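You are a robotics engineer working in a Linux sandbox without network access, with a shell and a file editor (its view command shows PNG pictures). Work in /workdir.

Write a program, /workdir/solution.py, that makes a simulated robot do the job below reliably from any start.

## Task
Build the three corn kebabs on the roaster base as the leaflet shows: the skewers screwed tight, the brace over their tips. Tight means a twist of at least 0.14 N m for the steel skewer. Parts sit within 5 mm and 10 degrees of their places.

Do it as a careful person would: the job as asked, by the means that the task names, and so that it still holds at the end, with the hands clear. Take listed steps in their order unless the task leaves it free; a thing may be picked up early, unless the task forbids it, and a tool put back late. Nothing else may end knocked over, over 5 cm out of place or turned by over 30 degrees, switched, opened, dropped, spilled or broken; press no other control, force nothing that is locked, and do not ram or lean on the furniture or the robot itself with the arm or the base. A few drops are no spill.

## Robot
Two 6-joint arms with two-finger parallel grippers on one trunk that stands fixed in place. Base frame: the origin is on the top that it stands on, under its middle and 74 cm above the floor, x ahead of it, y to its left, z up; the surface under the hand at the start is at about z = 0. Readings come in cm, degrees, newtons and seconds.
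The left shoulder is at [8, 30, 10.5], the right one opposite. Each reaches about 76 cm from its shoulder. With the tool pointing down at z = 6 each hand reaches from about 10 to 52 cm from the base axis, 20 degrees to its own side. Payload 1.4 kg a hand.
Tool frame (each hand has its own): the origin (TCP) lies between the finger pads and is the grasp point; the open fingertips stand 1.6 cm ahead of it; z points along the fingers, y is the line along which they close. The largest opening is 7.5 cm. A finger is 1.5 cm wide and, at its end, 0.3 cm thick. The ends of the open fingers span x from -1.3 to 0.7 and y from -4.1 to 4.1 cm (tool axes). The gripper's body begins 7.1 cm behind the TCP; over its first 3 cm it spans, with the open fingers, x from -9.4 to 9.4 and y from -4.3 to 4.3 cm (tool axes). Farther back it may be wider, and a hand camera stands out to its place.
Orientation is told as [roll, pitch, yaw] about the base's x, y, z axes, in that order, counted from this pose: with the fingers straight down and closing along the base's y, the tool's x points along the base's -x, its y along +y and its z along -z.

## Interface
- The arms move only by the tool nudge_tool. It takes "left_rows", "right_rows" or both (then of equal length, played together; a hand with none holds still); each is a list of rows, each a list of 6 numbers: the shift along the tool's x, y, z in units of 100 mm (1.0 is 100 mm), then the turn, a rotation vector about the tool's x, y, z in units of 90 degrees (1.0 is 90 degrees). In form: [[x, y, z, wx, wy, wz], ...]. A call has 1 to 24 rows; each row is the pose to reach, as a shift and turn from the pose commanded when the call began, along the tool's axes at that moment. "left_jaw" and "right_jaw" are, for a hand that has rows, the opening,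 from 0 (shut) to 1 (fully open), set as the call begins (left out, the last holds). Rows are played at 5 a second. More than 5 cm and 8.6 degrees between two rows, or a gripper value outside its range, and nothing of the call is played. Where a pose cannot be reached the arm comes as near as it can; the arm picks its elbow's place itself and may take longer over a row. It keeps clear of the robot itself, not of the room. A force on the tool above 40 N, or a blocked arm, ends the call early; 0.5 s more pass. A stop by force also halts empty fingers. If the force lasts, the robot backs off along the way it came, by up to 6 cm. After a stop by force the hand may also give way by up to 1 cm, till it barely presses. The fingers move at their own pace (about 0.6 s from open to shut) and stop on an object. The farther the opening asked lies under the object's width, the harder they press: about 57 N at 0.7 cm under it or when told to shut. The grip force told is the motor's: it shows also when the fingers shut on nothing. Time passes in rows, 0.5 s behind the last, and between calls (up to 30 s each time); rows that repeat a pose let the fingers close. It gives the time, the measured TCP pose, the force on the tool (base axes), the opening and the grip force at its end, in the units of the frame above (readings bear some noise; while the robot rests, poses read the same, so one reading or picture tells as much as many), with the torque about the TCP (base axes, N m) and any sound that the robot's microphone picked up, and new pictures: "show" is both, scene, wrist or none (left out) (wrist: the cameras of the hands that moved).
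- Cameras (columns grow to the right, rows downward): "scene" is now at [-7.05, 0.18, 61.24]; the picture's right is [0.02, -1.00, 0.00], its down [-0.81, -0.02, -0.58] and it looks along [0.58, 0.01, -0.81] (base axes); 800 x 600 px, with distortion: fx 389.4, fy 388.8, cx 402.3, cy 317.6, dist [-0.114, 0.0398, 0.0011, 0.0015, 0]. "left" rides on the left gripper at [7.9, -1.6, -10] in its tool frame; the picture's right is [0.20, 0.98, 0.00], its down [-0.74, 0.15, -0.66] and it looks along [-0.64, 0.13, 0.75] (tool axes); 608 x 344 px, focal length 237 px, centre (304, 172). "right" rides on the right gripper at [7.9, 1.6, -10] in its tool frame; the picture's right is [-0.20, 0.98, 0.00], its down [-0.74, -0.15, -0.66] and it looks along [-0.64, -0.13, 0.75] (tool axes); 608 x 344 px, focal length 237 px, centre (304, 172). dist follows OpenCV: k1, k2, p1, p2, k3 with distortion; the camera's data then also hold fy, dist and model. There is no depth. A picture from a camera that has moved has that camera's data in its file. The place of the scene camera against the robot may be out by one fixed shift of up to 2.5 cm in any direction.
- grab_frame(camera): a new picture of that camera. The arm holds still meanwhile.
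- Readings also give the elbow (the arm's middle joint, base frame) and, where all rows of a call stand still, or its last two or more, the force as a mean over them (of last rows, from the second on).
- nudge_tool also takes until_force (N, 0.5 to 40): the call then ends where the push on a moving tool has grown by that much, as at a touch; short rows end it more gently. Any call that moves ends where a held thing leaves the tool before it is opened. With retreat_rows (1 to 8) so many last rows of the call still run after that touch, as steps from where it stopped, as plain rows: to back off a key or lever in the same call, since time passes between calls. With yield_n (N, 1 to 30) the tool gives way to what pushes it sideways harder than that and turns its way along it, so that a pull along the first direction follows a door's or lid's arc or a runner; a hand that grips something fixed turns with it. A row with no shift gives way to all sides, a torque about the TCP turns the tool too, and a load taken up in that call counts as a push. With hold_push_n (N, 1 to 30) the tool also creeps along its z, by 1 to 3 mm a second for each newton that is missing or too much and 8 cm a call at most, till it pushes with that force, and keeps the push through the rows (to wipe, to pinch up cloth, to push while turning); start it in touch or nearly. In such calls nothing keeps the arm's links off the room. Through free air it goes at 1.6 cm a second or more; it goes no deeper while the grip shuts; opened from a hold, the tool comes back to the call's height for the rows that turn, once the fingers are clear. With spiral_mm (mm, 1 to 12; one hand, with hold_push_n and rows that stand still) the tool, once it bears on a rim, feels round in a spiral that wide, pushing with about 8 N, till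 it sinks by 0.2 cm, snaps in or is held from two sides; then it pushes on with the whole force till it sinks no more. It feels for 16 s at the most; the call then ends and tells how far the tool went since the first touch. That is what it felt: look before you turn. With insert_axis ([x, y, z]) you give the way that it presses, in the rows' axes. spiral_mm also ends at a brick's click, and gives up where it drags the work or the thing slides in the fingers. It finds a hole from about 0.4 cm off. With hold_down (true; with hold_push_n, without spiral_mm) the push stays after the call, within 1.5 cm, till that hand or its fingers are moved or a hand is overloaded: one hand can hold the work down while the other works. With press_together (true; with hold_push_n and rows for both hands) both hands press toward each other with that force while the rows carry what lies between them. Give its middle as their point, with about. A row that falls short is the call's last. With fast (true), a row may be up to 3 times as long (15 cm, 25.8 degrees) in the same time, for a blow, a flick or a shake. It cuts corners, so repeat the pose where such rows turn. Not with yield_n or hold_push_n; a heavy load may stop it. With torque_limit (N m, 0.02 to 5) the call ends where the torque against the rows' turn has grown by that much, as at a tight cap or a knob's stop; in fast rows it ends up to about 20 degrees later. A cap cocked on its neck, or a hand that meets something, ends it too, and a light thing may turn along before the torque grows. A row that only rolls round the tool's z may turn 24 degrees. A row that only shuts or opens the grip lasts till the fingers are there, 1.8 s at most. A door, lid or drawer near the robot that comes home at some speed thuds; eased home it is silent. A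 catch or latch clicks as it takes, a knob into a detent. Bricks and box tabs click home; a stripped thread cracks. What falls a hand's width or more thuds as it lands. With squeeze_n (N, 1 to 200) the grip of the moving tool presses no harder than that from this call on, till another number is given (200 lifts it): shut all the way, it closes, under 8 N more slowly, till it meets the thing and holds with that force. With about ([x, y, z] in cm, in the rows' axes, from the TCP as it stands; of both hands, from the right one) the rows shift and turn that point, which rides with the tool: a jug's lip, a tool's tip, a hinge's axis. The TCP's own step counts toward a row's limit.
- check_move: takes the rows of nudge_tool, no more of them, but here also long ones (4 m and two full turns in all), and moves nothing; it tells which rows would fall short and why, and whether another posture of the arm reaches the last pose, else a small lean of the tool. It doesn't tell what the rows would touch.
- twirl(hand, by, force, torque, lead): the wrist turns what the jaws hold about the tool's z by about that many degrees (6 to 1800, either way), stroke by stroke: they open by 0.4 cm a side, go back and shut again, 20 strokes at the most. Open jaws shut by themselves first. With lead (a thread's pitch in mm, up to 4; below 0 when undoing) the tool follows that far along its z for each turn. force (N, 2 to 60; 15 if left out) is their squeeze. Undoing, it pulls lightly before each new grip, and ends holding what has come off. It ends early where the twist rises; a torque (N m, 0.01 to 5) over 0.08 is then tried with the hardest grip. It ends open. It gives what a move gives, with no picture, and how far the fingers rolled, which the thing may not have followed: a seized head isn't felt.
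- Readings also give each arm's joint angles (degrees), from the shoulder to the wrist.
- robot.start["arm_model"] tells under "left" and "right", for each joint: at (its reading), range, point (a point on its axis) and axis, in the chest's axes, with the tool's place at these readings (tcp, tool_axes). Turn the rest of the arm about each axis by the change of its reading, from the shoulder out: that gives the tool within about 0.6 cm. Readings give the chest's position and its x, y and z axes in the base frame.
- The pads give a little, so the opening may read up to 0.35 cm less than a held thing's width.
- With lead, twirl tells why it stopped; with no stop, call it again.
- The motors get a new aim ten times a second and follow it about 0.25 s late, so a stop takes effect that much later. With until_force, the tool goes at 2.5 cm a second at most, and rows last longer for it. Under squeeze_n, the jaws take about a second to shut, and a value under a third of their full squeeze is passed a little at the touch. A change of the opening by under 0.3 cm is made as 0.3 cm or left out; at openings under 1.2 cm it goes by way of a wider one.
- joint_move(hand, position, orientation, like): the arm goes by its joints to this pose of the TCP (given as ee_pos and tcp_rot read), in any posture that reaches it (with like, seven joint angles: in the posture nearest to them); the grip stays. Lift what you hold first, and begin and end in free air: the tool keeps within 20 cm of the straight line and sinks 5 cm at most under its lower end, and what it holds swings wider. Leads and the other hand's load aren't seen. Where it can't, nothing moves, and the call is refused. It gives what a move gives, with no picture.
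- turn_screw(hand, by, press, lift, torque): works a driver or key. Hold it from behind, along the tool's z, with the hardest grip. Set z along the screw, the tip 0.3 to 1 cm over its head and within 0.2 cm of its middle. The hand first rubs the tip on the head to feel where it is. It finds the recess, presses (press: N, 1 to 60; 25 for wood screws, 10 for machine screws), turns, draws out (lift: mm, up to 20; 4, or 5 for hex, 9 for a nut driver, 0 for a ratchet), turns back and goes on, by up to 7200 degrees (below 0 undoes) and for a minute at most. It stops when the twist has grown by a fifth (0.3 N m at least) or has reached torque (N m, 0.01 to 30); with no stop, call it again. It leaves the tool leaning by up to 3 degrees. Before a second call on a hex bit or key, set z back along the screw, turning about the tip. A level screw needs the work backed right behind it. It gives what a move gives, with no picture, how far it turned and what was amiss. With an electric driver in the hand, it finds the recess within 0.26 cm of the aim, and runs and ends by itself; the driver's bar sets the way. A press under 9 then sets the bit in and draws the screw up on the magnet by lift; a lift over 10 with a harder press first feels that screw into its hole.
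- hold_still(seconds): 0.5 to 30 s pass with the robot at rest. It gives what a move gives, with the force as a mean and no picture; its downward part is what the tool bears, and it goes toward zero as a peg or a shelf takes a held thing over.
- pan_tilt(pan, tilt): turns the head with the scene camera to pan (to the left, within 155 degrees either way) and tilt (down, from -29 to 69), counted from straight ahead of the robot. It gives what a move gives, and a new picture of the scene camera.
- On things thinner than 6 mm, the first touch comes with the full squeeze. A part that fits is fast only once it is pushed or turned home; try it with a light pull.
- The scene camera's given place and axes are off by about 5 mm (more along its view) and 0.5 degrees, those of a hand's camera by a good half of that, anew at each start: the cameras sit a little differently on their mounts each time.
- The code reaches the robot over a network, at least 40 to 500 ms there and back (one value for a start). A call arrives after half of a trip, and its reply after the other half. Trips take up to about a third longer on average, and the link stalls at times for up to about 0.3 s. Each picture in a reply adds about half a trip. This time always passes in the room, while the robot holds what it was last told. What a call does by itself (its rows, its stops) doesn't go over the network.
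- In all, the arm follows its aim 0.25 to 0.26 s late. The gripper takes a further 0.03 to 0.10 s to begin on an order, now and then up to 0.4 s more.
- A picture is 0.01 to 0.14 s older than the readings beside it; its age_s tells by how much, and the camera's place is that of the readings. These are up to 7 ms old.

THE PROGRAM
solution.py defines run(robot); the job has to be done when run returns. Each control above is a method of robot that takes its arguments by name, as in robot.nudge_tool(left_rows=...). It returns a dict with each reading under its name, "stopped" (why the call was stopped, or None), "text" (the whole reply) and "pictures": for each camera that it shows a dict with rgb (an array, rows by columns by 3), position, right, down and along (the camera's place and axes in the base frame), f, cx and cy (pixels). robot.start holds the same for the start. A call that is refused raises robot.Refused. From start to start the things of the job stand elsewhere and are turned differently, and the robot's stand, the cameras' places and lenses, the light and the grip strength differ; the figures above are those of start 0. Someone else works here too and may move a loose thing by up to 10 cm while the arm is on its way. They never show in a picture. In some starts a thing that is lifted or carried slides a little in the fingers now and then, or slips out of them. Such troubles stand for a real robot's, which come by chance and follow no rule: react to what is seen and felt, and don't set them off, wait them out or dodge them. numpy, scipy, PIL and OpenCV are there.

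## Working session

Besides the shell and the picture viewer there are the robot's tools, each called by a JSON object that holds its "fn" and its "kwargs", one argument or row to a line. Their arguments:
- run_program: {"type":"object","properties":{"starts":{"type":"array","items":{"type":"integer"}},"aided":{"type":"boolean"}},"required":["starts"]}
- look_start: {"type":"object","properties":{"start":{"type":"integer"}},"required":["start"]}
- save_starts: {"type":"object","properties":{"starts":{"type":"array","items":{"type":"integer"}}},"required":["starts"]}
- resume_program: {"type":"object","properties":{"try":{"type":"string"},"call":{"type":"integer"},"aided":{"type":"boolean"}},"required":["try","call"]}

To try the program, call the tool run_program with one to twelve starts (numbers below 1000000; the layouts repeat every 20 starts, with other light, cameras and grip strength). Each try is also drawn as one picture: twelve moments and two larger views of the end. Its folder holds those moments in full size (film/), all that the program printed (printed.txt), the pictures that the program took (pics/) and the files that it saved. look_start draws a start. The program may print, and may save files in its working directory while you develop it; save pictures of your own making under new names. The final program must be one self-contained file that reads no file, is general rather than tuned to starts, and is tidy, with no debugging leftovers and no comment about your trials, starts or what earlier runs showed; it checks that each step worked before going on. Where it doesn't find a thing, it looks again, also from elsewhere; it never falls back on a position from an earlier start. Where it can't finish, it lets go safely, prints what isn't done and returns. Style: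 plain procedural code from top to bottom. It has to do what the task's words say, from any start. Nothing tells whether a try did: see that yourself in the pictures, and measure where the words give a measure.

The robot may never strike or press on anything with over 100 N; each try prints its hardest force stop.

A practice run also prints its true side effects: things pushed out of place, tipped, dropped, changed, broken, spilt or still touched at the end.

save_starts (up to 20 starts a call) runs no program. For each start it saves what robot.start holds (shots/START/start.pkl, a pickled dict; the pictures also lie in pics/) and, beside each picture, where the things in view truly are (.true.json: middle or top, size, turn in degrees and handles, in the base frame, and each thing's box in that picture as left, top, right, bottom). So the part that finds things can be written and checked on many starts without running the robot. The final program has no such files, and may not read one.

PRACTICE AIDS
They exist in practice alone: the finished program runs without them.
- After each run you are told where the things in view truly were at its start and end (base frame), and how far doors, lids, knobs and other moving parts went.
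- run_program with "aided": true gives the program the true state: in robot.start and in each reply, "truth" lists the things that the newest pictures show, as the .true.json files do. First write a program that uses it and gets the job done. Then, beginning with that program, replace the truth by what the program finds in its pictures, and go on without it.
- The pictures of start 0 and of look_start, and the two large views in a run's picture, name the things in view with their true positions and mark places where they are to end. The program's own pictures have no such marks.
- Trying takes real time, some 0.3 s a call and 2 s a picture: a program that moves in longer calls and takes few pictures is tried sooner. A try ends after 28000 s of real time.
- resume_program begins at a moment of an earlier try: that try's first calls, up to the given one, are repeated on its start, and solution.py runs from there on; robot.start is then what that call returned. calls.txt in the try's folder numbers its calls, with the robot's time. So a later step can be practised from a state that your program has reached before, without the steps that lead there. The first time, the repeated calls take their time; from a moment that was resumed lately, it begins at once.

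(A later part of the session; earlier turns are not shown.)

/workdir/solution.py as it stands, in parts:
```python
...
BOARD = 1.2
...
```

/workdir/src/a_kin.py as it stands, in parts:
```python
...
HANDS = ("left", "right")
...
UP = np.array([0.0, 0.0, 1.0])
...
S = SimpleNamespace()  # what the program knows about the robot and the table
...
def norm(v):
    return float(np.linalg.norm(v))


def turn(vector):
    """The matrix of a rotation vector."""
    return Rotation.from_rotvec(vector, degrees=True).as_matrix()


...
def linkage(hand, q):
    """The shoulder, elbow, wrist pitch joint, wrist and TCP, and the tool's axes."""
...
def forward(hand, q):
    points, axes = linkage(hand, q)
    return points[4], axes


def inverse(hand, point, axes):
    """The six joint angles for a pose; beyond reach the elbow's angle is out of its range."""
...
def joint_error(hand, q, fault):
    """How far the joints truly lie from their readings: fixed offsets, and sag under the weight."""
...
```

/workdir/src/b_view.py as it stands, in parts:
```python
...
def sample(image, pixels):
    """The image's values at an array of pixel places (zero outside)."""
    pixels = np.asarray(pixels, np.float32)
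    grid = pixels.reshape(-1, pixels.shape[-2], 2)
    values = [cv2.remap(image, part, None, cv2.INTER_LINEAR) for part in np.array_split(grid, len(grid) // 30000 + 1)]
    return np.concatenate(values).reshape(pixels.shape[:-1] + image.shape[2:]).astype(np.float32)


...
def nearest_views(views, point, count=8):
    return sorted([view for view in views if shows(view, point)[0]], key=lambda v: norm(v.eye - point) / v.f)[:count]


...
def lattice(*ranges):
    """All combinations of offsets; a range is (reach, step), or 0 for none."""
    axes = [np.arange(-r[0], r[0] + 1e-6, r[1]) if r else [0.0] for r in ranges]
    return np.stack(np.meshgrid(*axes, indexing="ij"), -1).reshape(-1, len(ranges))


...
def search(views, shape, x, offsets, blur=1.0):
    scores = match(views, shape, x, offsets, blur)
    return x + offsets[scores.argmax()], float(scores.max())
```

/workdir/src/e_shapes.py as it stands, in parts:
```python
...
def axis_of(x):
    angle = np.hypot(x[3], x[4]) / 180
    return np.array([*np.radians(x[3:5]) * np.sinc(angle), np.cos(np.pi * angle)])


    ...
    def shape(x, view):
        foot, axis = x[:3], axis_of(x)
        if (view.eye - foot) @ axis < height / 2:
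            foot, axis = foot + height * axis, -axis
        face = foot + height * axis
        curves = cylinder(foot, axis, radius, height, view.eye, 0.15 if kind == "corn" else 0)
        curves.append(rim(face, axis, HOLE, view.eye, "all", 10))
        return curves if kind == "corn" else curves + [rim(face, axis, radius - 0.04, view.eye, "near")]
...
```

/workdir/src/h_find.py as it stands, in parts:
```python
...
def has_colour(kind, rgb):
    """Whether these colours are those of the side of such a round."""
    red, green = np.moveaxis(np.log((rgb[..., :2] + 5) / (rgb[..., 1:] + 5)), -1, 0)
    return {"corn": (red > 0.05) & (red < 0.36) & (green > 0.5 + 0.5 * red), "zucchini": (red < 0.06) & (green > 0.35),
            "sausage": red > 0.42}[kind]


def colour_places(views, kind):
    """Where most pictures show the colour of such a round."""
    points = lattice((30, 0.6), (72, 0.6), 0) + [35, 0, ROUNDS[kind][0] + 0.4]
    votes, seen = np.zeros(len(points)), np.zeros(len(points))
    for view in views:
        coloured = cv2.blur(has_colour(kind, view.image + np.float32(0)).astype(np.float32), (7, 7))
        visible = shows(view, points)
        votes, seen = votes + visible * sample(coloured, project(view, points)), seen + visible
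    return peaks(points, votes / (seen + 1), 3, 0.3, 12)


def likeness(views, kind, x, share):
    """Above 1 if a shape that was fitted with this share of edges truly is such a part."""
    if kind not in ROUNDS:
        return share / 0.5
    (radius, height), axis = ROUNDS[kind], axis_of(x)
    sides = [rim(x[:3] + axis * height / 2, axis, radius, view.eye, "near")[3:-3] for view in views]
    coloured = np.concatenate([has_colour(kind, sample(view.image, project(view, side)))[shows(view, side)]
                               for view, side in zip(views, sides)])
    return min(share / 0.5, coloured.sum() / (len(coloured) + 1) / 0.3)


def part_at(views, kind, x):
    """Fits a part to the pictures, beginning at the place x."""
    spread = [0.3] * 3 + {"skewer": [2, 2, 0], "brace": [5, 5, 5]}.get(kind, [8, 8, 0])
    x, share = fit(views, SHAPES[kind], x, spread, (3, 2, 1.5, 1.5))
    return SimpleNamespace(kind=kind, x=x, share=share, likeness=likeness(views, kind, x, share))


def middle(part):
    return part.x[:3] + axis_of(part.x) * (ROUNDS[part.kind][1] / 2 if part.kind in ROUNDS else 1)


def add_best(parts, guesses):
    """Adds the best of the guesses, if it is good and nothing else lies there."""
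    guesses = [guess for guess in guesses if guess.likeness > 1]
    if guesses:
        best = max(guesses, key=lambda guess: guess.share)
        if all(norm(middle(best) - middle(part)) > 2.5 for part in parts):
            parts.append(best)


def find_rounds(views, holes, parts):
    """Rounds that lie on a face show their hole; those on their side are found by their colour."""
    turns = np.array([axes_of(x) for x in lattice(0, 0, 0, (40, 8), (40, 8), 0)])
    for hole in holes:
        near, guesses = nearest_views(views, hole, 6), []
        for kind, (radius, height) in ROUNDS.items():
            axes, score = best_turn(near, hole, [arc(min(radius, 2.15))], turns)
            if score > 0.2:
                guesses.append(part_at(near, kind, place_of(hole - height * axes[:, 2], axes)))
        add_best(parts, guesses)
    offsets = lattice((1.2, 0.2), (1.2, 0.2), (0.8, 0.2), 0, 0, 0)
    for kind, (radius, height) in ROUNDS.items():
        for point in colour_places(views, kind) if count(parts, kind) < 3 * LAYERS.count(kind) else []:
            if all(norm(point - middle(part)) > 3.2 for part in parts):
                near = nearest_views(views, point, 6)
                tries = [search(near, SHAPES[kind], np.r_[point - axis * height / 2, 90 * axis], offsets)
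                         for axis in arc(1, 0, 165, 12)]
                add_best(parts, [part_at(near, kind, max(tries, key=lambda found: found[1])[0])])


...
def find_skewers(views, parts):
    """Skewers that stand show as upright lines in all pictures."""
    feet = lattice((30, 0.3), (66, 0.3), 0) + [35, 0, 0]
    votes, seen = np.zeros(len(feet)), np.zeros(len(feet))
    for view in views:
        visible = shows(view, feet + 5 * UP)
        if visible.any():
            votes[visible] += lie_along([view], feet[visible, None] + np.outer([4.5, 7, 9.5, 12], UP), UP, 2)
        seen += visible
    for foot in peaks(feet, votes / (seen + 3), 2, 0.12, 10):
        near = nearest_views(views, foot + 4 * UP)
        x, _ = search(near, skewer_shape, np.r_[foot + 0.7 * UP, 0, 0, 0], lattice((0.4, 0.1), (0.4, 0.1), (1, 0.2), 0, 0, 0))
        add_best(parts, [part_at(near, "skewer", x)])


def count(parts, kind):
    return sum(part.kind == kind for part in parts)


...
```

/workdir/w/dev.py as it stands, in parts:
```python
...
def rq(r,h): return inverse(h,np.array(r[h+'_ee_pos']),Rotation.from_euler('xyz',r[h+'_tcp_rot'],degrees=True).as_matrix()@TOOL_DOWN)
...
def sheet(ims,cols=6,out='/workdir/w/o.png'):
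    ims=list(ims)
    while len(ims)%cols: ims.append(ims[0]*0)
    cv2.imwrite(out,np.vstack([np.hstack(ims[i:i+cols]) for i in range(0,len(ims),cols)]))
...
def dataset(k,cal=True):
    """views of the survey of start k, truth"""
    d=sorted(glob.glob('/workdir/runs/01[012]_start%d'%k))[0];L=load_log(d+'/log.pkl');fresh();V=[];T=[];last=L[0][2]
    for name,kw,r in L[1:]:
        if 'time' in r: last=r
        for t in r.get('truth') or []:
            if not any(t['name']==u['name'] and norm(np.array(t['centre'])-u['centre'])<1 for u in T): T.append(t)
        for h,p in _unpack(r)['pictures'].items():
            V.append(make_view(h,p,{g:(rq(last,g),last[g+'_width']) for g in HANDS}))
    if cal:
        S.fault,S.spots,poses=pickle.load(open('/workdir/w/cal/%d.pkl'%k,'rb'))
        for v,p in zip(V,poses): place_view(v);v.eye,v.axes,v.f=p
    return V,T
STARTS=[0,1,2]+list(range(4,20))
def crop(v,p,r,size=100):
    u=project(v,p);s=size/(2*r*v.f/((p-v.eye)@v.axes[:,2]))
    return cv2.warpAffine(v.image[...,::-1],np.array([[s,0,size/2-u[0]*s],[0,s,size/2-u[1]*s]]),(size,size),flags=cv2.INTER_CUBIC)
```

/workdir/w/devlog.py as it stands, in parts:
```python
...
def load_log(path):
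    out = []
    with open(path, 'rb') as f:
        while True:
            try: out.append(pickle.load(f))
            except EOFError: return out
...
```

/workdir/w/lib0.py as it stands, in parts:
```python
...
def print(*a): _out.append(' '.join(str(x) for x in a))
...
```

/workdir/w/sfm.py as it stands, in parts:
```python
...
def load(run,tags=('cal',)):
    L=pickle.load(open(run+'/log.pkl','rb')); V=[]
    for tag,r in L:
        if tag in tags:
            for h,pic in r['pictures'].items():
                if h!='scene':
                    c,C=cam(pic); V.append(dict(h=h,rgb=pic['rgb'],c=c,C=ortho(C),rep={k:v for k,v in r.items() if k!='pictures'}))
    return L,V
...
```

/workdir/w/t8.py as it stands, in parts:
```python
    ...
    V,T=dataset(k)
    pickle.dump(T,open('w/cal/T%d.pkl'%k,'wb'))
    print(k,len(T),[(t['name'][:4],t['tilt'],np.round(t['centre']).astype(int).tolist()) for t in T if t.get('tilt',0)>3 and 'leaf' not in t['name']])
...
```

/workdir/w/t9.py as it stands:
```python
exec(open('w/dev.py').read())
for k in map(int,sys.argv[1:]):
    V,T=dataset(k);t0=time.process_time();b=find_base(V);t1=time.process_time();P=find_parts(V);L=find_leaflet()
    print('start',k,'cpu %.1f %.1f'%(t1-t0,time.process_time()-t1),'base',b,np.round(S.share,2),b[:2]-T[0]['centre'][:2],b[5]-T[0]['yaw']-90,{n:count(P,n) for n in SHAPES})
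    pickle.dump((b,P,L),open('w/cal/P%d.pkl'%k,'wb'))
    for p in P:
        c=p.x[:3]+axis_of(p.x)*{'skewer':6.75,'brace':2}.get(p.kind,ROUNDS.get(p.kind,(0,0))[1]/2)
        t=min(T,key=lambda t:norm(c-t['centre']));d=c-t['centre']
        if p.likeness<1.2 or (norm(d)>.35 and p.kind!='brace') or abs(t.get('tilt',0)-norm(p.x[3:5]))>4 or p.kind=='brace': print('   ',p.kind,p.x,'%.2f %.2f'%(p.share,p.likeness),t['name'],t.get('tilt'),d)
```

```bash
cd /workdir && python3 - <<'E'
s=open('/workdir/src/b_view.py').read()
s=s.replace('''    pixels = np.asarray(pixels, np.float32)
    grid = pixels.reshape(-1, pixels.shape[-2], 2)
    values = [cv2.remap(image, part, None, cv2.INTER_LINEAR) for part in np.array_split(grid, len(grid) // 30000 + 1)]
    return np.concatenate(values).reshape(pixels.shape[:-1] + image.shape[2:]).astype(np.float32)
''','''    row = pixels.astype(np.float32).reshape(1, -1, 2)
    values = [cv2.remap(image, row[:, k:k + 30000], None, cv2.INTER_LINEAR) for k in range(0, row.shape[1], 30000)]
    return np.concatenate(values, 1).reshape(pixels.shape[:-1] + image.shape[2:]).astype(np.float32)
''')
open('/workdir/src/b_view.py','w').write(s)
E
export OMP_NUM_THREADS=1; (python3 w/t9.py 0 1 2 4 5 6 7 8 9 > w/a1.txt 2>&1 &) ; python3 w/t9.py 10 11 12 13 14 15 16 17 18 19 > w/a2.txt; sleep 3; cat w/a1.txt w/a2.txt
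```

```text
start 0 cpu 1.8 7.2 base [32.25 -0.33  0.06  0.    0.   -0.89] [0.67 0.22 0.2 ] [-0.05 -0.03] 0.11138094551368738 {'skewer': 3, 'brace': 1, 'corn': 6, 'zucchini': 3, 'sausage': 3}
    skewer [ 38.83 -34.03   1.16   0.06   0.07   0.  ] 0.83 1.66 steel skewer 0 [ 0.44 -7.82 -0.09]
    brace [ 44.52  28.59   1.21   0.36  -0.13 132.77] 0.90 1.80 skewer brace 0 [-1.37 -0.31  0.01]
start 1 cpu 2.0 6.5 base [36.04  7.35  0.1   0.    0.   -0.67] [0.62 0.24 0.14] [-0.06 -0.05] 0.33180854824603045 {'skewer': 3, 'brace': 1, 'corn': 6, 'zucchini': 2, 'sausage': 3}
    sausage [ 50.65 -17.17  -0.06  -0.72   0.11   0.  ] 0.75 1.15 sausage round 0 [-0.07  0.03 -0.06]
    brace [  49.98   39.98    1.12    0.23    0.05 -105.69] 0.74 1.49 skewer brace 0 [-1.31 -0.42 -0.08]
start 2 cpu 2.0 5.8 base [39.25  4.53  0.04  0.    0.   -2.28] [0.54 0.13 0.13] [-0.05 -0.07] -0.2752547644696506 {'skewer': 3, 'brace': 1, 'corn': 6, 'zucchini': 3, 'sausage': 3}
    skewer [ 44.   -29.32   1.28  -0.14  -0.02   0.  ] 0.93 1.86 steel skewer 0 [-0.01 -7.82  0.03]
    brace [  47.47   35.26    1.12    0.24    0.13 -165.49] 0.88 1.76 skewer brace 0 [-0.42 -1.33 -0.08]
start 4 cpu 1.9 8.9 base [39.71  8.42 -0.    0.    0.   -3.89] [0.65 0.17 0.34] [-0.09 -0.08] 0.11466653981180741 {'skewer': 3, 'brace': 1, 'corn': 6, 'zucchini': 3, 'sausage': 4}
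    skewer [ 47.74 -24.96   1.2    0.03  -0.02   0.  ] 0.88 1.75 steel skewer 0 [ 0.04 -7.86 -0.05]
    corn [29.08 52.43 -0.15  2.79  3.08  0.  ] 0.84 1.68 corn wheel 0 [-0.06  0.09 -0.16]
    corn [ 23.17  21.82   0.73  -8.73 -23.57  -0.  ] 0.67 1.35 corn wheel 20 [ 0.01 -0.02 -0.07]
    corn [20.94 31.98  0.08 -8.33  3.82  0.  ] 0.74 1.49 corn wheel 0 [-0.02 -0.15  0.06]
    sausage [ 36.21 -38.01   1.61  12.81  93.32   0.  ] 0.55 1.04 sausage round 0 [12.35 -5.32  0.54]
    sausage [ 40.61 -37.62   1.58  33.7   76.92   0.  ] 0.55 1.10 zucchini round 0 [  8.21 -13.2   -0.41]
    brace [44.75 36.79  1.13  0.12 -0.01 -9.21] 0.88 1.75 skewer brace 0 [-1.34  0.19 -0.07]
start 5 cpu 2.0 8.1 base [39.99 -0.56  0.01  0.    0.   -7.59] [0.65 0.09 0.14] [-0.01 -0.06] 0.4064117117327868 {'skewer': 3, 'brace': 1, 'corn': 6, 'zucchini': 3, 'sausage': 3}
    sausage [ 46.12 -46.1    2.06  73.71  42.16   0.  ] 0.53 1.06 sausage round 33 [-2.61 -9.3   0.45]
    brace [46.64 38.75  1.16  0.12  0.03 75.77] 0.83 1.67 skewer brace 0 [-0.35 -1.25 -0.04]
start 6 cpu 2.3 7.5 base [32.69 18.53  0.06  0.    0.    0.06] [0.64 0.15 0.37] [-0.01  0.03] 0.06279183010492773 {'skewer': 3, 'brace': 1, 'corn': 6, 'zucchini': 3, 'sausage': 3}
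    brace [ 38.29  45.06   1.19  -0.06  -0.13 119.92] 0.89 1.79 skewer brace 0 [-1.31  0.06 -0.01]
start 7 cpu 1.9 8.8 base [37.45 -6.1   0.01  0.    0.    0.01] [0.66 0.17 0.11] [-0.05 -0.1 ] 0.010261791183182822 {'skewer': 3, 'brace': 1, 'corn': 6, 'zucchini': 3, 'sausage': 6}
    skewer [ 43.26 -39.32   0.12   0.54  -0.06   0.  ] 0.72 1.44 steel skewer 0 [ 0.52 -7.82 -1.13]
    corn [18.75 17.71  0.07 -0.79  4.77 -0.  ] 0.82 1.63 corn wheel 0 [-0.06 -0.2   0.07]
    sausage [ 46.79 -49.97   1.62  68.37  59.9    0.  ] 0.59 1.19 sausage round 0 [ -4.45 -13.01   0.61]
    sausage [ 36.07 -52.55   2.16  46.69  80.63   0.  ] 0.55 1.09 sausage round 0 [  1.67 -19.69  -0.09]
    sausage [ 40.66 -61.23   1.17  64.43  60.28   0.  ] 0.52 1.04 sausage round 0 [-10.61 -24.25   0.2 ]
    brace [45.6  29.39  1.07  0.4   0.18 42.71] 0.80 1.60 skewer brace 0 [-1.09 -1.   -0.13]
start 8 cpu 1.9 5.8 base [37.13  0.57 -0.06  0.    0.    0.11] [0.54 0.12 0.11] [ 0.03 -0.03] 0.112701316387259 {'skewer': 3, 'brace': 1, 'corn': 6, 'zucchini': 3, 'sausage': 3}
    skewer [ 44.17 -35.15   1.17  -0.31   0.03   0.  ] 0.95 1.89 steel skewer 0 [-1.46 -7.75 -0.08]
    brace [42.19 26.36  1.15  0.25  0.08  0.  ] 0.73 1.46 skewer brace 0 [-1.3   0.07 -0.05]
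start 9 cpu 2.0 6.0 base [36.62  5.69  0.04  0.    0.    0.66] [0.49 0.11 0.11] [0.02 0.09] -0.33902918734324317 {'skewer': 3, 'brace': 1, 'corn': 6, 'zucchini': 3, 'sausage': 3}
    brace [ 43.31  30.06   1.25   0.14  -0.   119.95] 0.85 1.70 skewer brace 0 [-1.29  0.06  0.05]
start 10 cpu 1.8 6.8 base [39.53 13.55 -0.01  0.    0.   -0.65] [0.71 0.33 0.17] [-0.07  0.05] 0.3525568965413157 {'skewer': 3, 'brace': 1, 'corn': 6, 'zucchini': 3, 'sausage': 3}
    corn [21.73 52.49 -0.3  -0.89  3.45 -0.  ] 0.81 1.62 corn wheel 0 [-0.19  0.16 -0.3 ]
    corn [42.48 52.23  0.54  4.36 22.36  0.  ] 0.89 1.78 corn wheel 19 [-0.04  0.25 -0.25]
    brace [ 44.16  32.55   1.1   -0.02   0.32 -89.8 ] 0.84 1.69 skewer brace 0 [-1.24 -0.54 -0.1 ]
start 11 cpu 2.2 8.1 base [39.46 12.56  0.02  0.    0.   -3.41] [0.64 0.12 0.21] [-0.04  0.06] -0.4080141156681236 {'skewer': 3, 'brace': 1, 'corn': 5, 'zucchini': 3, 'sausage': 3}
    skewer [ 43.92 -19.28   0.     0.16   0.09   0.  ] 0.64 1.28 steel skewer 0 [-0.06  0.03 -1.25]
    corn [ 57.44  21.51   3.5  -62.05  67.73   0.  ] 0.52 1.03 corn wheel 0 [ 7.59 -6.07  1.16]
    brace [ 37.21  52.58   1.11   0.28  10.36 100.57] 0.74 1.48 skewer brace 10 [-1.28  0.54 -0.12]
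start 12 cpu 2.1 5.7 base [37.66 -6.72 -0.03  0.    0.   -0.81] [0.57 0.12 0.13] [-0.04  0.08] 0.1879007308546079 {'skewer': 3, 'brace': 1, 'corn': 6, 'zucchini': 3, 'sausage': 3}
    brace [ 46.24  16.38   1.19   0.08  -0.03 119.46] 0.90 1.80 skewer brace 0 [-1.36  0.08 -0.01]
start 13 cpu 2.0 6.2 base [38.24  7.86  0.02  0.    0.   -2.85] [0.67 0.18 0.25] [0.04 0.06] 0.15278452849760527 {'skewer': 3, 'brace': 1, 'corn': 6, 'zucchini': 3, 'sausage': 3}
    brace [ 46.31  39.1    1.17  -0.17  -0.11 -10.5 ] 0.87 1.74 skewer brace 0 [-1.2   0.29 -0.03]
start 14 cpu 2.1 10.1 base [37.78 14.97  0.04  0.    0.   -8.56] [0.62 0.28 0.17] [-0.02 -0.03] 0.4359894721755353 {'skewer': 3, 'brace': 1, 'corn': 6, 'zucchini': 3, 'sausage': 3}
    skewer [ 43.99 -19.26   1.3   -0.44   0.12   0.  ] 0.89 1.78 steel skewer 0 [-0.06 -7.75  0.05]
    sausage [ 40.62 -32.6    1.48  38.1   75.81   0.  ] 0.51 1.02 sausage round 32 [ -8.54 -11.41  -0.13]
    brace [ 47.34  45.83   1.1   -0.13  -0.31 -52.86] 0.74 1.48 skewer brace 0 [-0.77  1.12 -0.1 ]
start 15 cpu 2.0 7.1 base [41.27 -4.86 -0.1   0.    0.    2.16] [0.56 0.14 0.19] [-0.03 -0.26] 0.16108279413474236 {'skewer': 3, 'brace': 1, 'corn': 6, 'zucchini': 3, 'sausage': 3}
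    skewer [ 43.99 -39.52   1.23   0.2    0.09   0.  ] 0.86 1.72 steel skewer 0 [ 0.11 -8.01 -0.02]
    corn [34.4  36.81 -0.26  2.07  0.3   0.  ] 0.82 1.63 corn wheel 0 [-0.16 -0.19 -0.26]
    zucchini [ 21.04 -20.66   0.12   1.19   0.87   0.  ] 0.89 1.78 zucchini round 0 [-0.04 -0.34  0.12]
    sausage [ 20.23 -29.04   0.11  -2.7   -5.66   0.  ] 0.82 1.65 sausage round 0 [ 0.08 -0.24  0.11]
    corn [18.26 10.12 -0.16  0.78 -1.    0.  ] 0.83 1.66 corn wheel 0 [-0.13 -0.29 -0.16]
    brace [50.5  24.11  0.96 16.03  0.15 52.68] 0.81 1.63 skewer brace 16 [ 1.15 -0.39 -0.62]
start 16 cpu 2.0 7.3 base [39.36  9.97  0.08  0.    0.   -1.07] [0.67 0.18 0.19] [-0.04  0.07] -0.06621874937346206 {'skewer': 3, 'brace': 1, 'corn': 6, 'zucchini': 3, 'sausage': 3}
    brace [49.64 38.98  1.16  0.13 -0.1  71.39] 0.77 1.54 skewer brace 0 [-0.35 -1.22 -0.04]
start 17 cpu 2.2 6.3 base [32.24  3.94  0.06  0.    0.    0.78] [0.64 0.16 0.2 ] [-0.06 -0.06] -0.22172319661261497 {'skewer': 3, 'brace': 1, 'corn': 6, 'zucchini': 3, 'sausage': 3}
    skewer [ 40.67 -28.61   1.22  -0.24  -0.06   0.  ] 0.85 1.71 steel skewer 0 [ 0.04 -7.91 -0.03]
    corn [15.33 21.78  0.15 -4.65  3.44  0.  ] 0.86 1.72 corn wheel 0 [ 0.04 -0.06  0.15]
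    brace [  39.58   29.77    1.35    0.78   -0.46 -119.62] 0.76 1.53 skewer brace 0 [-1.39 -0.04  0.15]
start 18 cpu 2.2 6.9 base [32.94  8.16  0.01  0.    0.    6.58] [0.66 0.14 0.25] [-0.06 -0.14] -0.42301981007277334 {'skewer': 3, 'brace': 1, 'corn': 6, 'zucchini': 3, 'sausage': 3}
    corn [12.77 21.85 -0.05 -5.88  1.31  0.  ] 0.86 1.72 corn wheel 0 [ 0.06 -0.13 -0.06]
    brace [40.03 29.88  1.17  0.59  0.28 16.24] 0.76 1.51 skewer brace 0 [-1.35 -0.51 -0.03]
start 19 cpu 2.1 6.4 base [32.5   9.04  0.04  0.    0.   -0.21] [0.65 0.14 0.2 ] [-0.1  -0.06] -0.20564923874518115 {'skewer': 3, 'brace': 1, 'corn': 6, 'zucchini': 3, 'sausage': 3}
    skewer [ 38.35 -23.28   0.37   0.64   0.02   0.  ] 0.62 1.23 steel skewer 0 [ 0.03  0.02 -0.88]
    brace [44.55 40.4   1.21  0.05  0.04 74.35] 0.84 1.67 skewer brace 0 [1.15 0.21 0.01]
```

```bash
cd /workdir && cat > w/t10.py <<'E'
exec(open('w/dev.py').read())
ims=[]
for k in (1,5,14,11,7):
    V,T=dataset(k);b,P,L=pickle.load(open('w/cal/P%d.pkl'%k,'rb'))
    for t in T:
        kind=t['name'].split()[0]
        if kind in ROUNDS and 'board' not in t['name'] and (min(norm(middle(p)-t['centre']) for p in P)>1 or t['tilt']>80):
            print(k,t);c=np.array(t['centre']);vs=nearest_views(V,c,9);ims+=[crop(v,c,5,200) for v in vs]+[np.zeros((200,200,3),np.uint8)]*(9-len(vs))
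sheet(ims,9)
E
python3 w/t10.py
```

```text
1 {'name': 'zucchini round', 'centre': [49.8, -7.5, 1.6], 'size': [4.0, 4.0, 1.8], 'yaw': 133.0, 'tilt': 22, 'foot_top_z': [-0.3, 3.5]}
5 {'name': 'sausage round', 'centre': [49.6, -36.3, 1.7], 'size': [3.2, 3.2, 2.0], 'yaw': -117.0, 'tilt': 33, 'foot_top_z': [-0.3, 3.7]}
14 {'name': 'sausage round', 'centre': [49.6, -20.3, 1.7], 'size': [3.2, 3.2, 2.0], 'yaw': -164.0, 'tilt': 32, 'foot_top_z': [-0.2, 3.6]}
11 {'name': 'corn wheel', 'centre': [25.5, 30.0, 2.3], 'size': [4.6, 4.6, 2.2], 'yaw': 34.0, 'tilt': 0, 'foot_top_z': [1.2, 3.4]}
11 {'name': 'corn wheel', 'centre': [27.2, 40.9, 2.3], 'size': [4.6, 4.6, 2.2], 'yaw': 40.0, 'tilt': 0, 'foot_top_z': [1.2, 3.4]}
7 {'name': 'sausage round', 'centre': [32.6, 5.5, 1.5], 'size': [3.2, 3.2, 2.0], 'yaw': 2.0, 'tilt': 90, 'foot_top_z': [-0.4, 3.5]}
```

View /workdir/w/o.png

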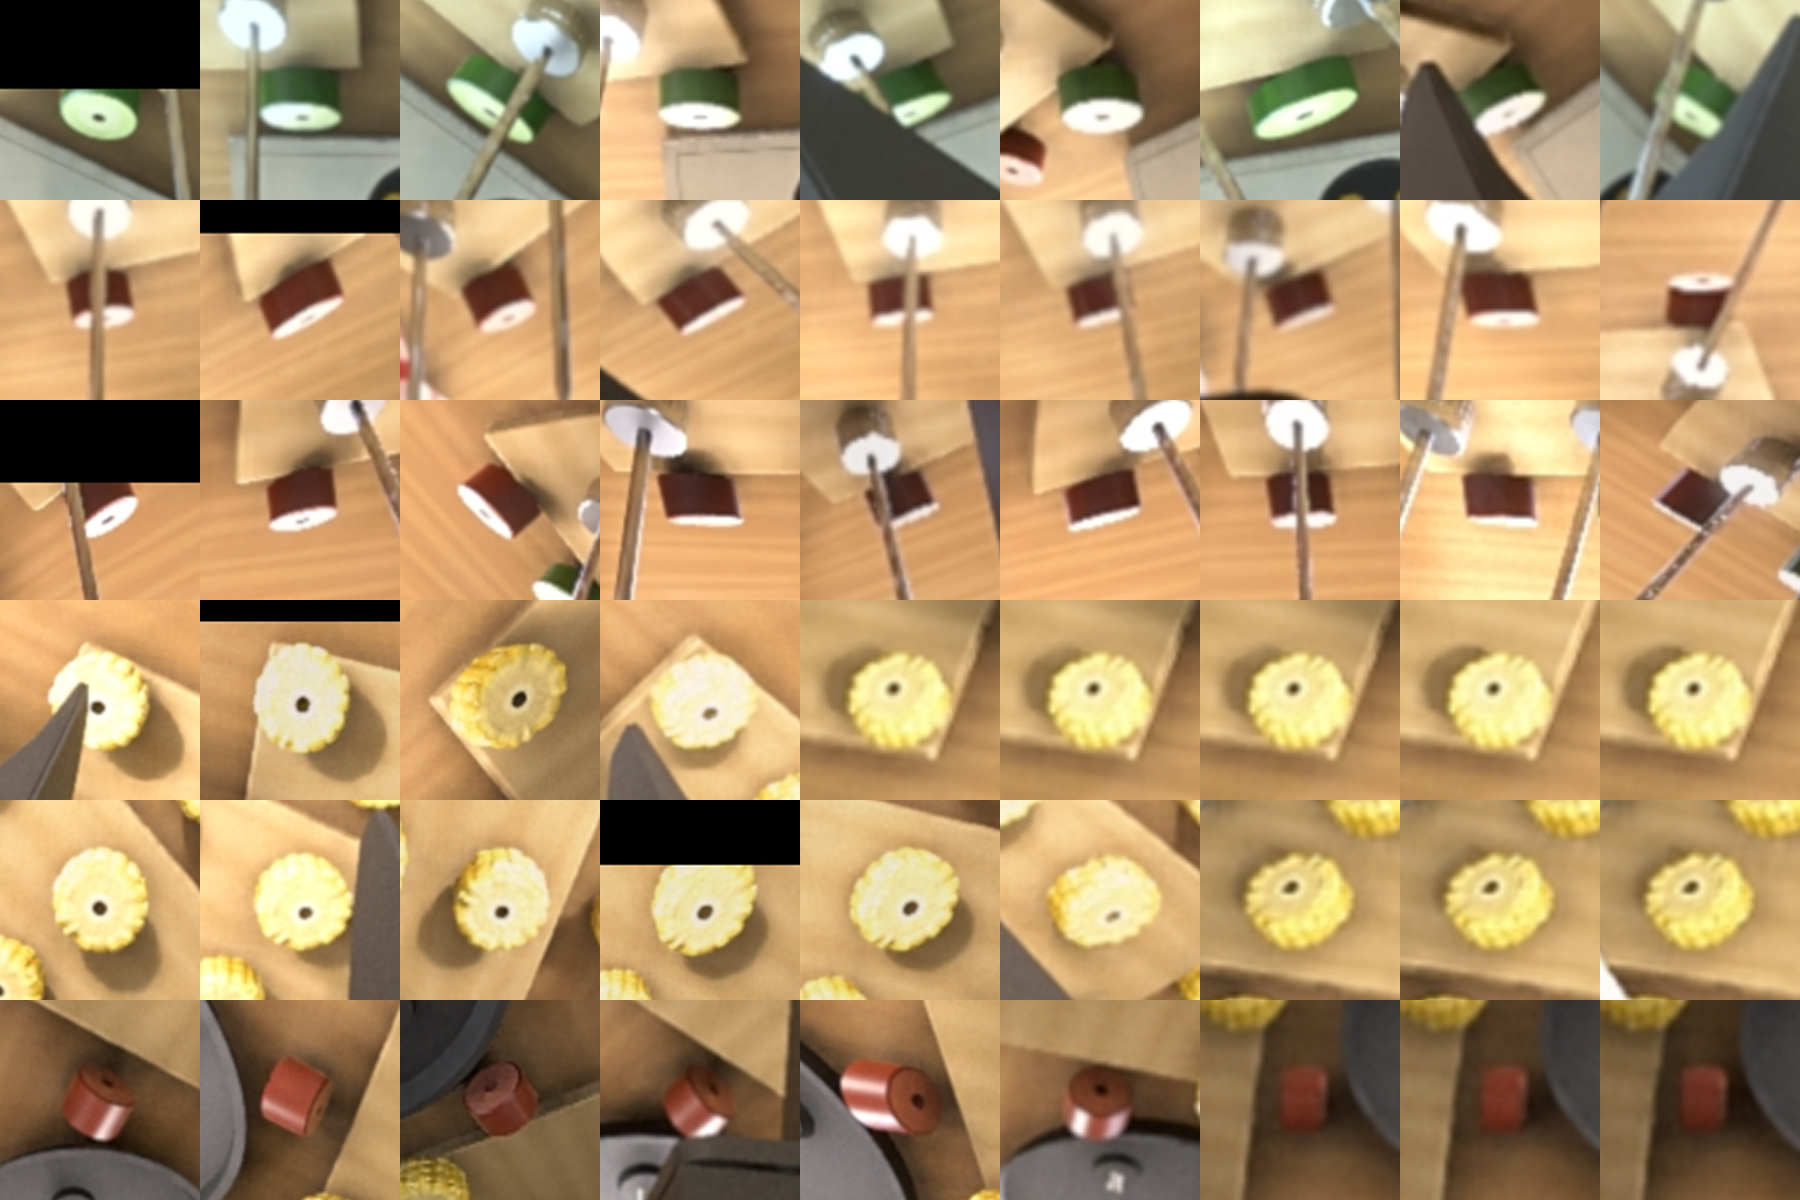

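```bash
cd /workdir && python3 - <<'E'
s=open('/workdir/src/h_find.py').read()
s=s.replace('''    return {"corn": (red > 0.05) & (red < 0.36) & (green > 0.5 + 0.5 * red), "zucchini": (red < 0.06) & (green > 0.35),
            "sausage": red > 0.42}[kind]''','''    glare = rgb[..., 1] > 235
    if kind == "corn":
        return (red > 0.05 - 0.1 * glare) & (red < 0.36) & (green > 0.5 + 0.5 * red - 0.25 * glare)
    return (red < 0.06) & (green > 0.35) & ~glare if kind == "zucchini" else red > 0.42''')
s=s.replace('''    return min(share / 0.5, coloured.sum() / (len(coloured) + 1) / 0.3)
''','''    S.col = coloured.sum() / (len(coloured) + 1)  #dev
    return min(share / 0.55, coloured.sum() / (len(coloured) + 1) / 0.4)
''')
s=s.replace('''    return SimpleNamespace(kind=kind, x=x, share=share, likeness=likeness(views, kind, x, share))
''','''    part = SimpleNamespace(kind=kind, x=x, share=share, likeness=likeness(views, kind, x, share))
    part.col = getattr(S, "col", 0)  #dev
    return part
''')
s=s.replace('''    """Adds the best of the guesses, if it is good and nothing else lies there."""
    guesses = [guess for guess in guesses if guess.likeness > 1]
''','''    """Adds the best of the guesses, if it is good, rests on the table or a board, and nothing else lies there."""
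    guesses = [guess for guess in guesses if guess.likeness > 1 and -0.6 < underside(guess) < BOARD + 0.5]
''')
s=s.replace('''def add_best(''','''def underside(part):
    radius, height = ROUNDS.get(part.kind, (0, 0))
    axis = axis_of(part.x)
    return part.x[2] + min(0, height * axis[2]) - radius * norm(axis[:2])


def add_best(''')
s=s.replace('''    offsets = lattice((1.2, 0.2), (1.2, 0.2), (0.8, 0.2), 0, 0, 0)
''','''    offsets = lattice((1.5, 0.25), (1.5, 0.25), (0.75, 0.25), 0, 0, 0)
    leans = np.c_[np.zeros((23, 3)), np.vstack([np.zeros(3), arc(28, 0, 324, 10), arc(90, 0, 165, 12)])]
''')
s=s.replace('''                tries = [search(near, SHAPES[kind], np.r_[point - axis * height / 2, 90 * axis], offsets)
                         for axis in arc(1, 0, 165, 12)]
''','''                tries = [search(near, SHAPES[kind], x + np.r_[point - axis_of(x) * height / 2, 0, 0, 0], offsets)
                         for x in leans]
''')
s=s.replace("[35, 0, ROUNDS[kind][0] + 0.4]","[35, 0, 1.7]")
s=s.replace('''        x, _ = search(near, skewer_shape, np.r_[foot + 0.7 * UP, 0, 0, 0], lattice((0.4, 0.1), (0.4, 0.1), (1, 0.2), 0, 0, 0))
        add_best(parts, [part_at(near, "skewer", x)])
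''','''        x, _ = search(near, rod_shape, np.r_[foot, 0, 0, 0], lattice((0.5, 0.1), (0.5, 0.1), 0, 0, 0, 0))
        add_best(parts, [part_at(near, "skewer", np.r_[x[:2], height, 0, 0, 0]) for height in (0, BOARD)])
''')
s=s.replace('''"""Rounds that lie on a face show their hole; those on their side are found by their colour."""''','''"""Most rounds show their hole; those that do not are found by their colour."""''')
open('/workdir/src/h_find.py','w').write(s)
s=open('/workdir/w/t9.py').read()
s=s[:s.index("        if p.likeness")]+'''        if p.kind=='skewer' and abs(p.x[2]-1.2)<.2 and p.share>.7 or p.kind=='brace' and p.share>.7: continue
        if p.share<.72 or (p.kind in ROUNDS and p.col<.6) or norm(d)>.45 or abs(t.get('tilt',0)-norm(p.x[3:5]))>6: print('   ',p.kind,p.x,'%.2f %.2f'%(p.share,p.col),t['name'],t.get('tilt'),d)
'''
s=s.replace(",'base',b,np.round(S.share,2),b[:2]-T[0]['centre'][:2],b[5]-T[0]['yaw']-90,{n:count(P,n) for n in SHAPES}",",[count(P,n) for n in SHAPES]")
open('/workdir/w/t9.py','w').write(s)
E
export OMP_NUM_THREADS=1; (python3 w/t9.py 0 1 2 4 5 6 7 8 9 > w/a1.txt 2>&1 &) ; python3 w/t9.py 10 11 12 13 14 15 16 17 18 19 > w/a2.txt; sleep 3; cat w/a1.txt w/a2.txt
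```

```text
start 0 cpu 2.1 8.2 [3, 1, 6, 3, 3]
start 1 cpu 2.0 11.5 [3, 1, 6, 3, 2]
start 2 cpu 2.1 7.0 [3, 1, 6, 3, 3]
start 4 cpu 1.9 12.0 [3, 1, 6, 3, 3]
    corn [ 23.17  21.82   0.73  -8.73 -23.57  -0.  ] 0.67 0.85 corn wheel 20 [ 0.01 -0.02 -0.07]
    corn [20.94 31.98  0.08 -8.33  3.82  0.  ] 0.74 0.85 corn wheel 0 [-0.02 -0.15  0.06]
start 5 cpu 2.3 10.8 [3, 1, 6, 3, 3]
    sausage [ 49.13 -36.32   0.75  29.04   0.59   0.  ] 0.66 0.80 sausage round 33 [ 0.01 -0.01 -0.08]
start 6 cpu 2.3 7.6 [3, 1, 6, 3, 3]
start 7 cpu 1.8 10.6 [3, 1, 6, 3, 5]
    sausage [ 46.55 -49.69   1.92  68.79  59.45   0.  ] 0.64 0.41 sausage round 0 [ -4.7  -12.73   0.9 ]
    sausage [ 39.3  -59.72   1.56  63.63  56.03   0.  ] 0.55 0.48 sausage round 0 [-11.95 -22.76   0.65]
start 8 cpu 2.0 6.6 [3, 1, 6, 3, 3]
    corn [25.2  26.37  1.17  0.12 -1.21  0.  ] 0.72 0.98 corn wheel 0 [-0.    0.04 -0.03]
start 9 cpu 2.1 7.2 [3, 1, 6, 3, 3]
start 10 cpu 2.0 7.6 [3, 1, 6, 3, 3]
start 11 cpu 2.1 6.4 [3, 1, 6, 3, 3]
    skewer [ 43.94 -19.27   1.27  -0.01   0.04   0.  ] 0.69 0.19 steel skewer 0 [-0.06  0.04  0.02]
    corn [27.16 40.89  1.23  1.08  1.87  0.  ] 0.85 0.51 corn wheel 0 [-0.02  0.03  0.02]
    corn [25.41 29.88  1.29  1.74  5.14  0.  ] 0.80 0.59 corn wheel 0 [-0.05 -0.02  0.08]
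start 12 cpu 2.0 6.4 [3, 1, 6, 3, 3]
start 13 cpu 2.0 6.7 [3, 1, 6, 3, 3]
start 14 cpu 2.2 12.7 [3, 1, 6, 3, 3]
    sausage [ 49.04 -20.27   0.89  30.29   0.05   0.  ] 0.67 0.88 sausage round 32 [-0.06  0.03  0.06]
start 15 cpu 1.9 7.3 [3, 1, 6, 3, 3]
    sausage [ 20.23 -29.04   0.11  -2.7   -5.66   0.  ] 0.82 0.98 sausage round 0 [ 0.08 -0.24  0.11]
start 16 cpu 2.0 7.8 [3, 1, 6, 3, 3]
start 17 cpu 2.0 6.7 [3, 1, 6, 3, 3]
start 18 cpu 2.3 7.8 [3, 1, 6, 3, 3]
    corn [12.77 21.85 -0.05 -5.88  1.31  0.  ] 0.86 0.85 corn wheel 0 [ 0.06 -0.13 -0.06]
    corn [13.97 37.01 -0.1  -1.53  3.28  0.  ] 0.68 0.92 corn wheel 0 [-0.06 -0.13 -0.1 ]
start 19 cpu 2.2 7.4 [3, 1, 6, 3, 3]
    sausage [ 44.71 -20.12  -0.11   0.16   0.26   0.  ] 0.79 0.49 sausage round 0 [ 0.11 -0.02 -0.11]
```

```bash
cd /workdir && cat > w/t10.py <<'E'
exec(open('w/dev.py').read())
for k in STARTS:
    for t in pickle.load(open('w/cal/T%d.pkl'%k,'rb')):
        if t['name'].split()[0] not in ('corn','zucchini','sausage','steel','skewer','roaster') or 'board' in t['name']: print(k,t)
D=[]
for k in STARTS:
    L=load_log(sorted(glob.glob('runs/01[012]_start%d'%k))[0]+'/log.pkl');r0=L[0][2]
    C={h:forward(h,rq(r0,h)) for h in HANDS};Q={h:rq(r0,h) for h in HANDS}
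    for name,kw,r in L[1:]:
        for h in HANDS:
            if h+'_rows' in kw:
                p,a=C[h];P=[(p+a@np.array(w[:3])*10,a@turn(np.array(w[3:])*90)) for w in kw[h+'_rows']];C[h]=P[-1]
                qs=np.array([inverse(h,*x) for x in [(p,a)]+P]);q=rq(r,h);pts,ax=linkage(h,q)
                ld=joint_error(h,q,np.r_[np.zeros(6),1,1,1,1])
                D.append(np.r_[k,h=='left',qs[-1]-q,qs[-1]-qs[0],qs[-1]-qs[-2],ld]);Q[h]=q
D=np.array(D);np.save('w/cal/lag.npy',D)
import matplotlib;matplotlib.use('Agg');import matplotlib.pyplot as plt
f,ax=plt.subplots(3,6,figsize=(20,10))
for j in range(6):
    ax[0,j].scatter(D[:,8+j],D[:,2+j],s=4,c=D[:,1]);ax[0,j].set_ylim(-1.5,1.5)
    ax[1,j].scatter(D[:,20+j],D[:,2+j],s=4,c=np.sign(D[:,8+j]));ax[1,j].set_ylim(-1.5,1.5)
    ax[2,j].scatter(D[:,0]+.4*D[:,1],D[:,2+j],s=4,c=np.sign(D[:,8+j]));ax[2,j].set_ylim(-1.5,1.5)
plt.tight_layout();plt.savefig('w/o.png',dpi=80)
E
python3 w/t10.py
```

```text
6 {'name': 'checked napkin', 'centre': [39.0, -30.3, 1.8], 'corners': [[30.8, -34.5, 0.1], [46.8, -35.0, 1.9], [49.6, -27.5, 0.3], [29.6, -20.6, 0.1]], 'top_z': 7.7, 'own_corners': [[44.3, -26.9, 0.1], [47.6, -32.5, 2.3], [39.2, -36.5, 0.1], [29.6, -20.6, 0.1]], 'lies_open': 0.24}
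18 {'name': 'corn wheel board', 'centre': [32.0, 35.0, 0.6], 'size': [24.0, 27.0, 1.2], 'yaw': -90.0, 'tilt': 0, 'foot_top_z': [0.0, 1.2]}
18 {'name': 'checked napkin', 'centre': [39.0, -40.3, 1.8], 'corners': [[30.8, -44.5, 0.1], [46.8, -45.0, 1.9], [49.6, -37.5, 0.3], [29.6, -30.6, 0.1]], 'top_z': 7.7, 'own_corners': [[44.3, -36.9, 0.1], [47.6, -42.5, 2.3], [39.2, -46.5, 0.1], [29.6, -30.6, 0.1]], 'lies_open': 0.24}
18 {'name': 'skewer board', 'centre': [31.0, -16.5, 1.0], 'size': [24.0, 25.0, 1.9], 'yaw': -90.0, 'tilt': 0, 'foot_top_z': [0.0, 1.9]}
19 {'name': 'checked napkin', 'centre': [39.0, -40.3, 1.8], 'corners': [[30.8, -44.5, 0.1], [46.8, -45.0, 1.9], [49.6, -37.5, 0.3], [29.6, -30.6, 0.1]], 'top_z': 7.7, 'own_corners': [[44.3, -36.9, 0.1], [47.6, -42.5, 2.3], [39.2, -46.5, 0.1], [29.6, -30.6, 0.1]], 'lies_open': 0.24}
19 {'name': 'corn wheel board', 'centre': [32.0, 35.0, 0.6], 'size': [24.0, 27.0, 1.2], 'yaw': -90.0, 'tilt': 0, 'foot_top_z': [0.0, 1.2]}
19 {'name': 'kebab leaflet', 'centre': [58.0, 8.6, 13.3], 'size': [42.0, 19.3, 26.5], 'yaw': -87.0, 'tilt': 0, 'foot_top_z': [0.0, 26.5]}Traceback (most recent call last):
  File "/workdir/w/t10.py", line 17, in <module>
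    import matplotlib;matplotlib.use('Agg');import matplotlib.pyplot as plt
    ^^^^^^^^^^^^^^^^^
ModuleNotFoundError: No module named 'matplotlib'
```

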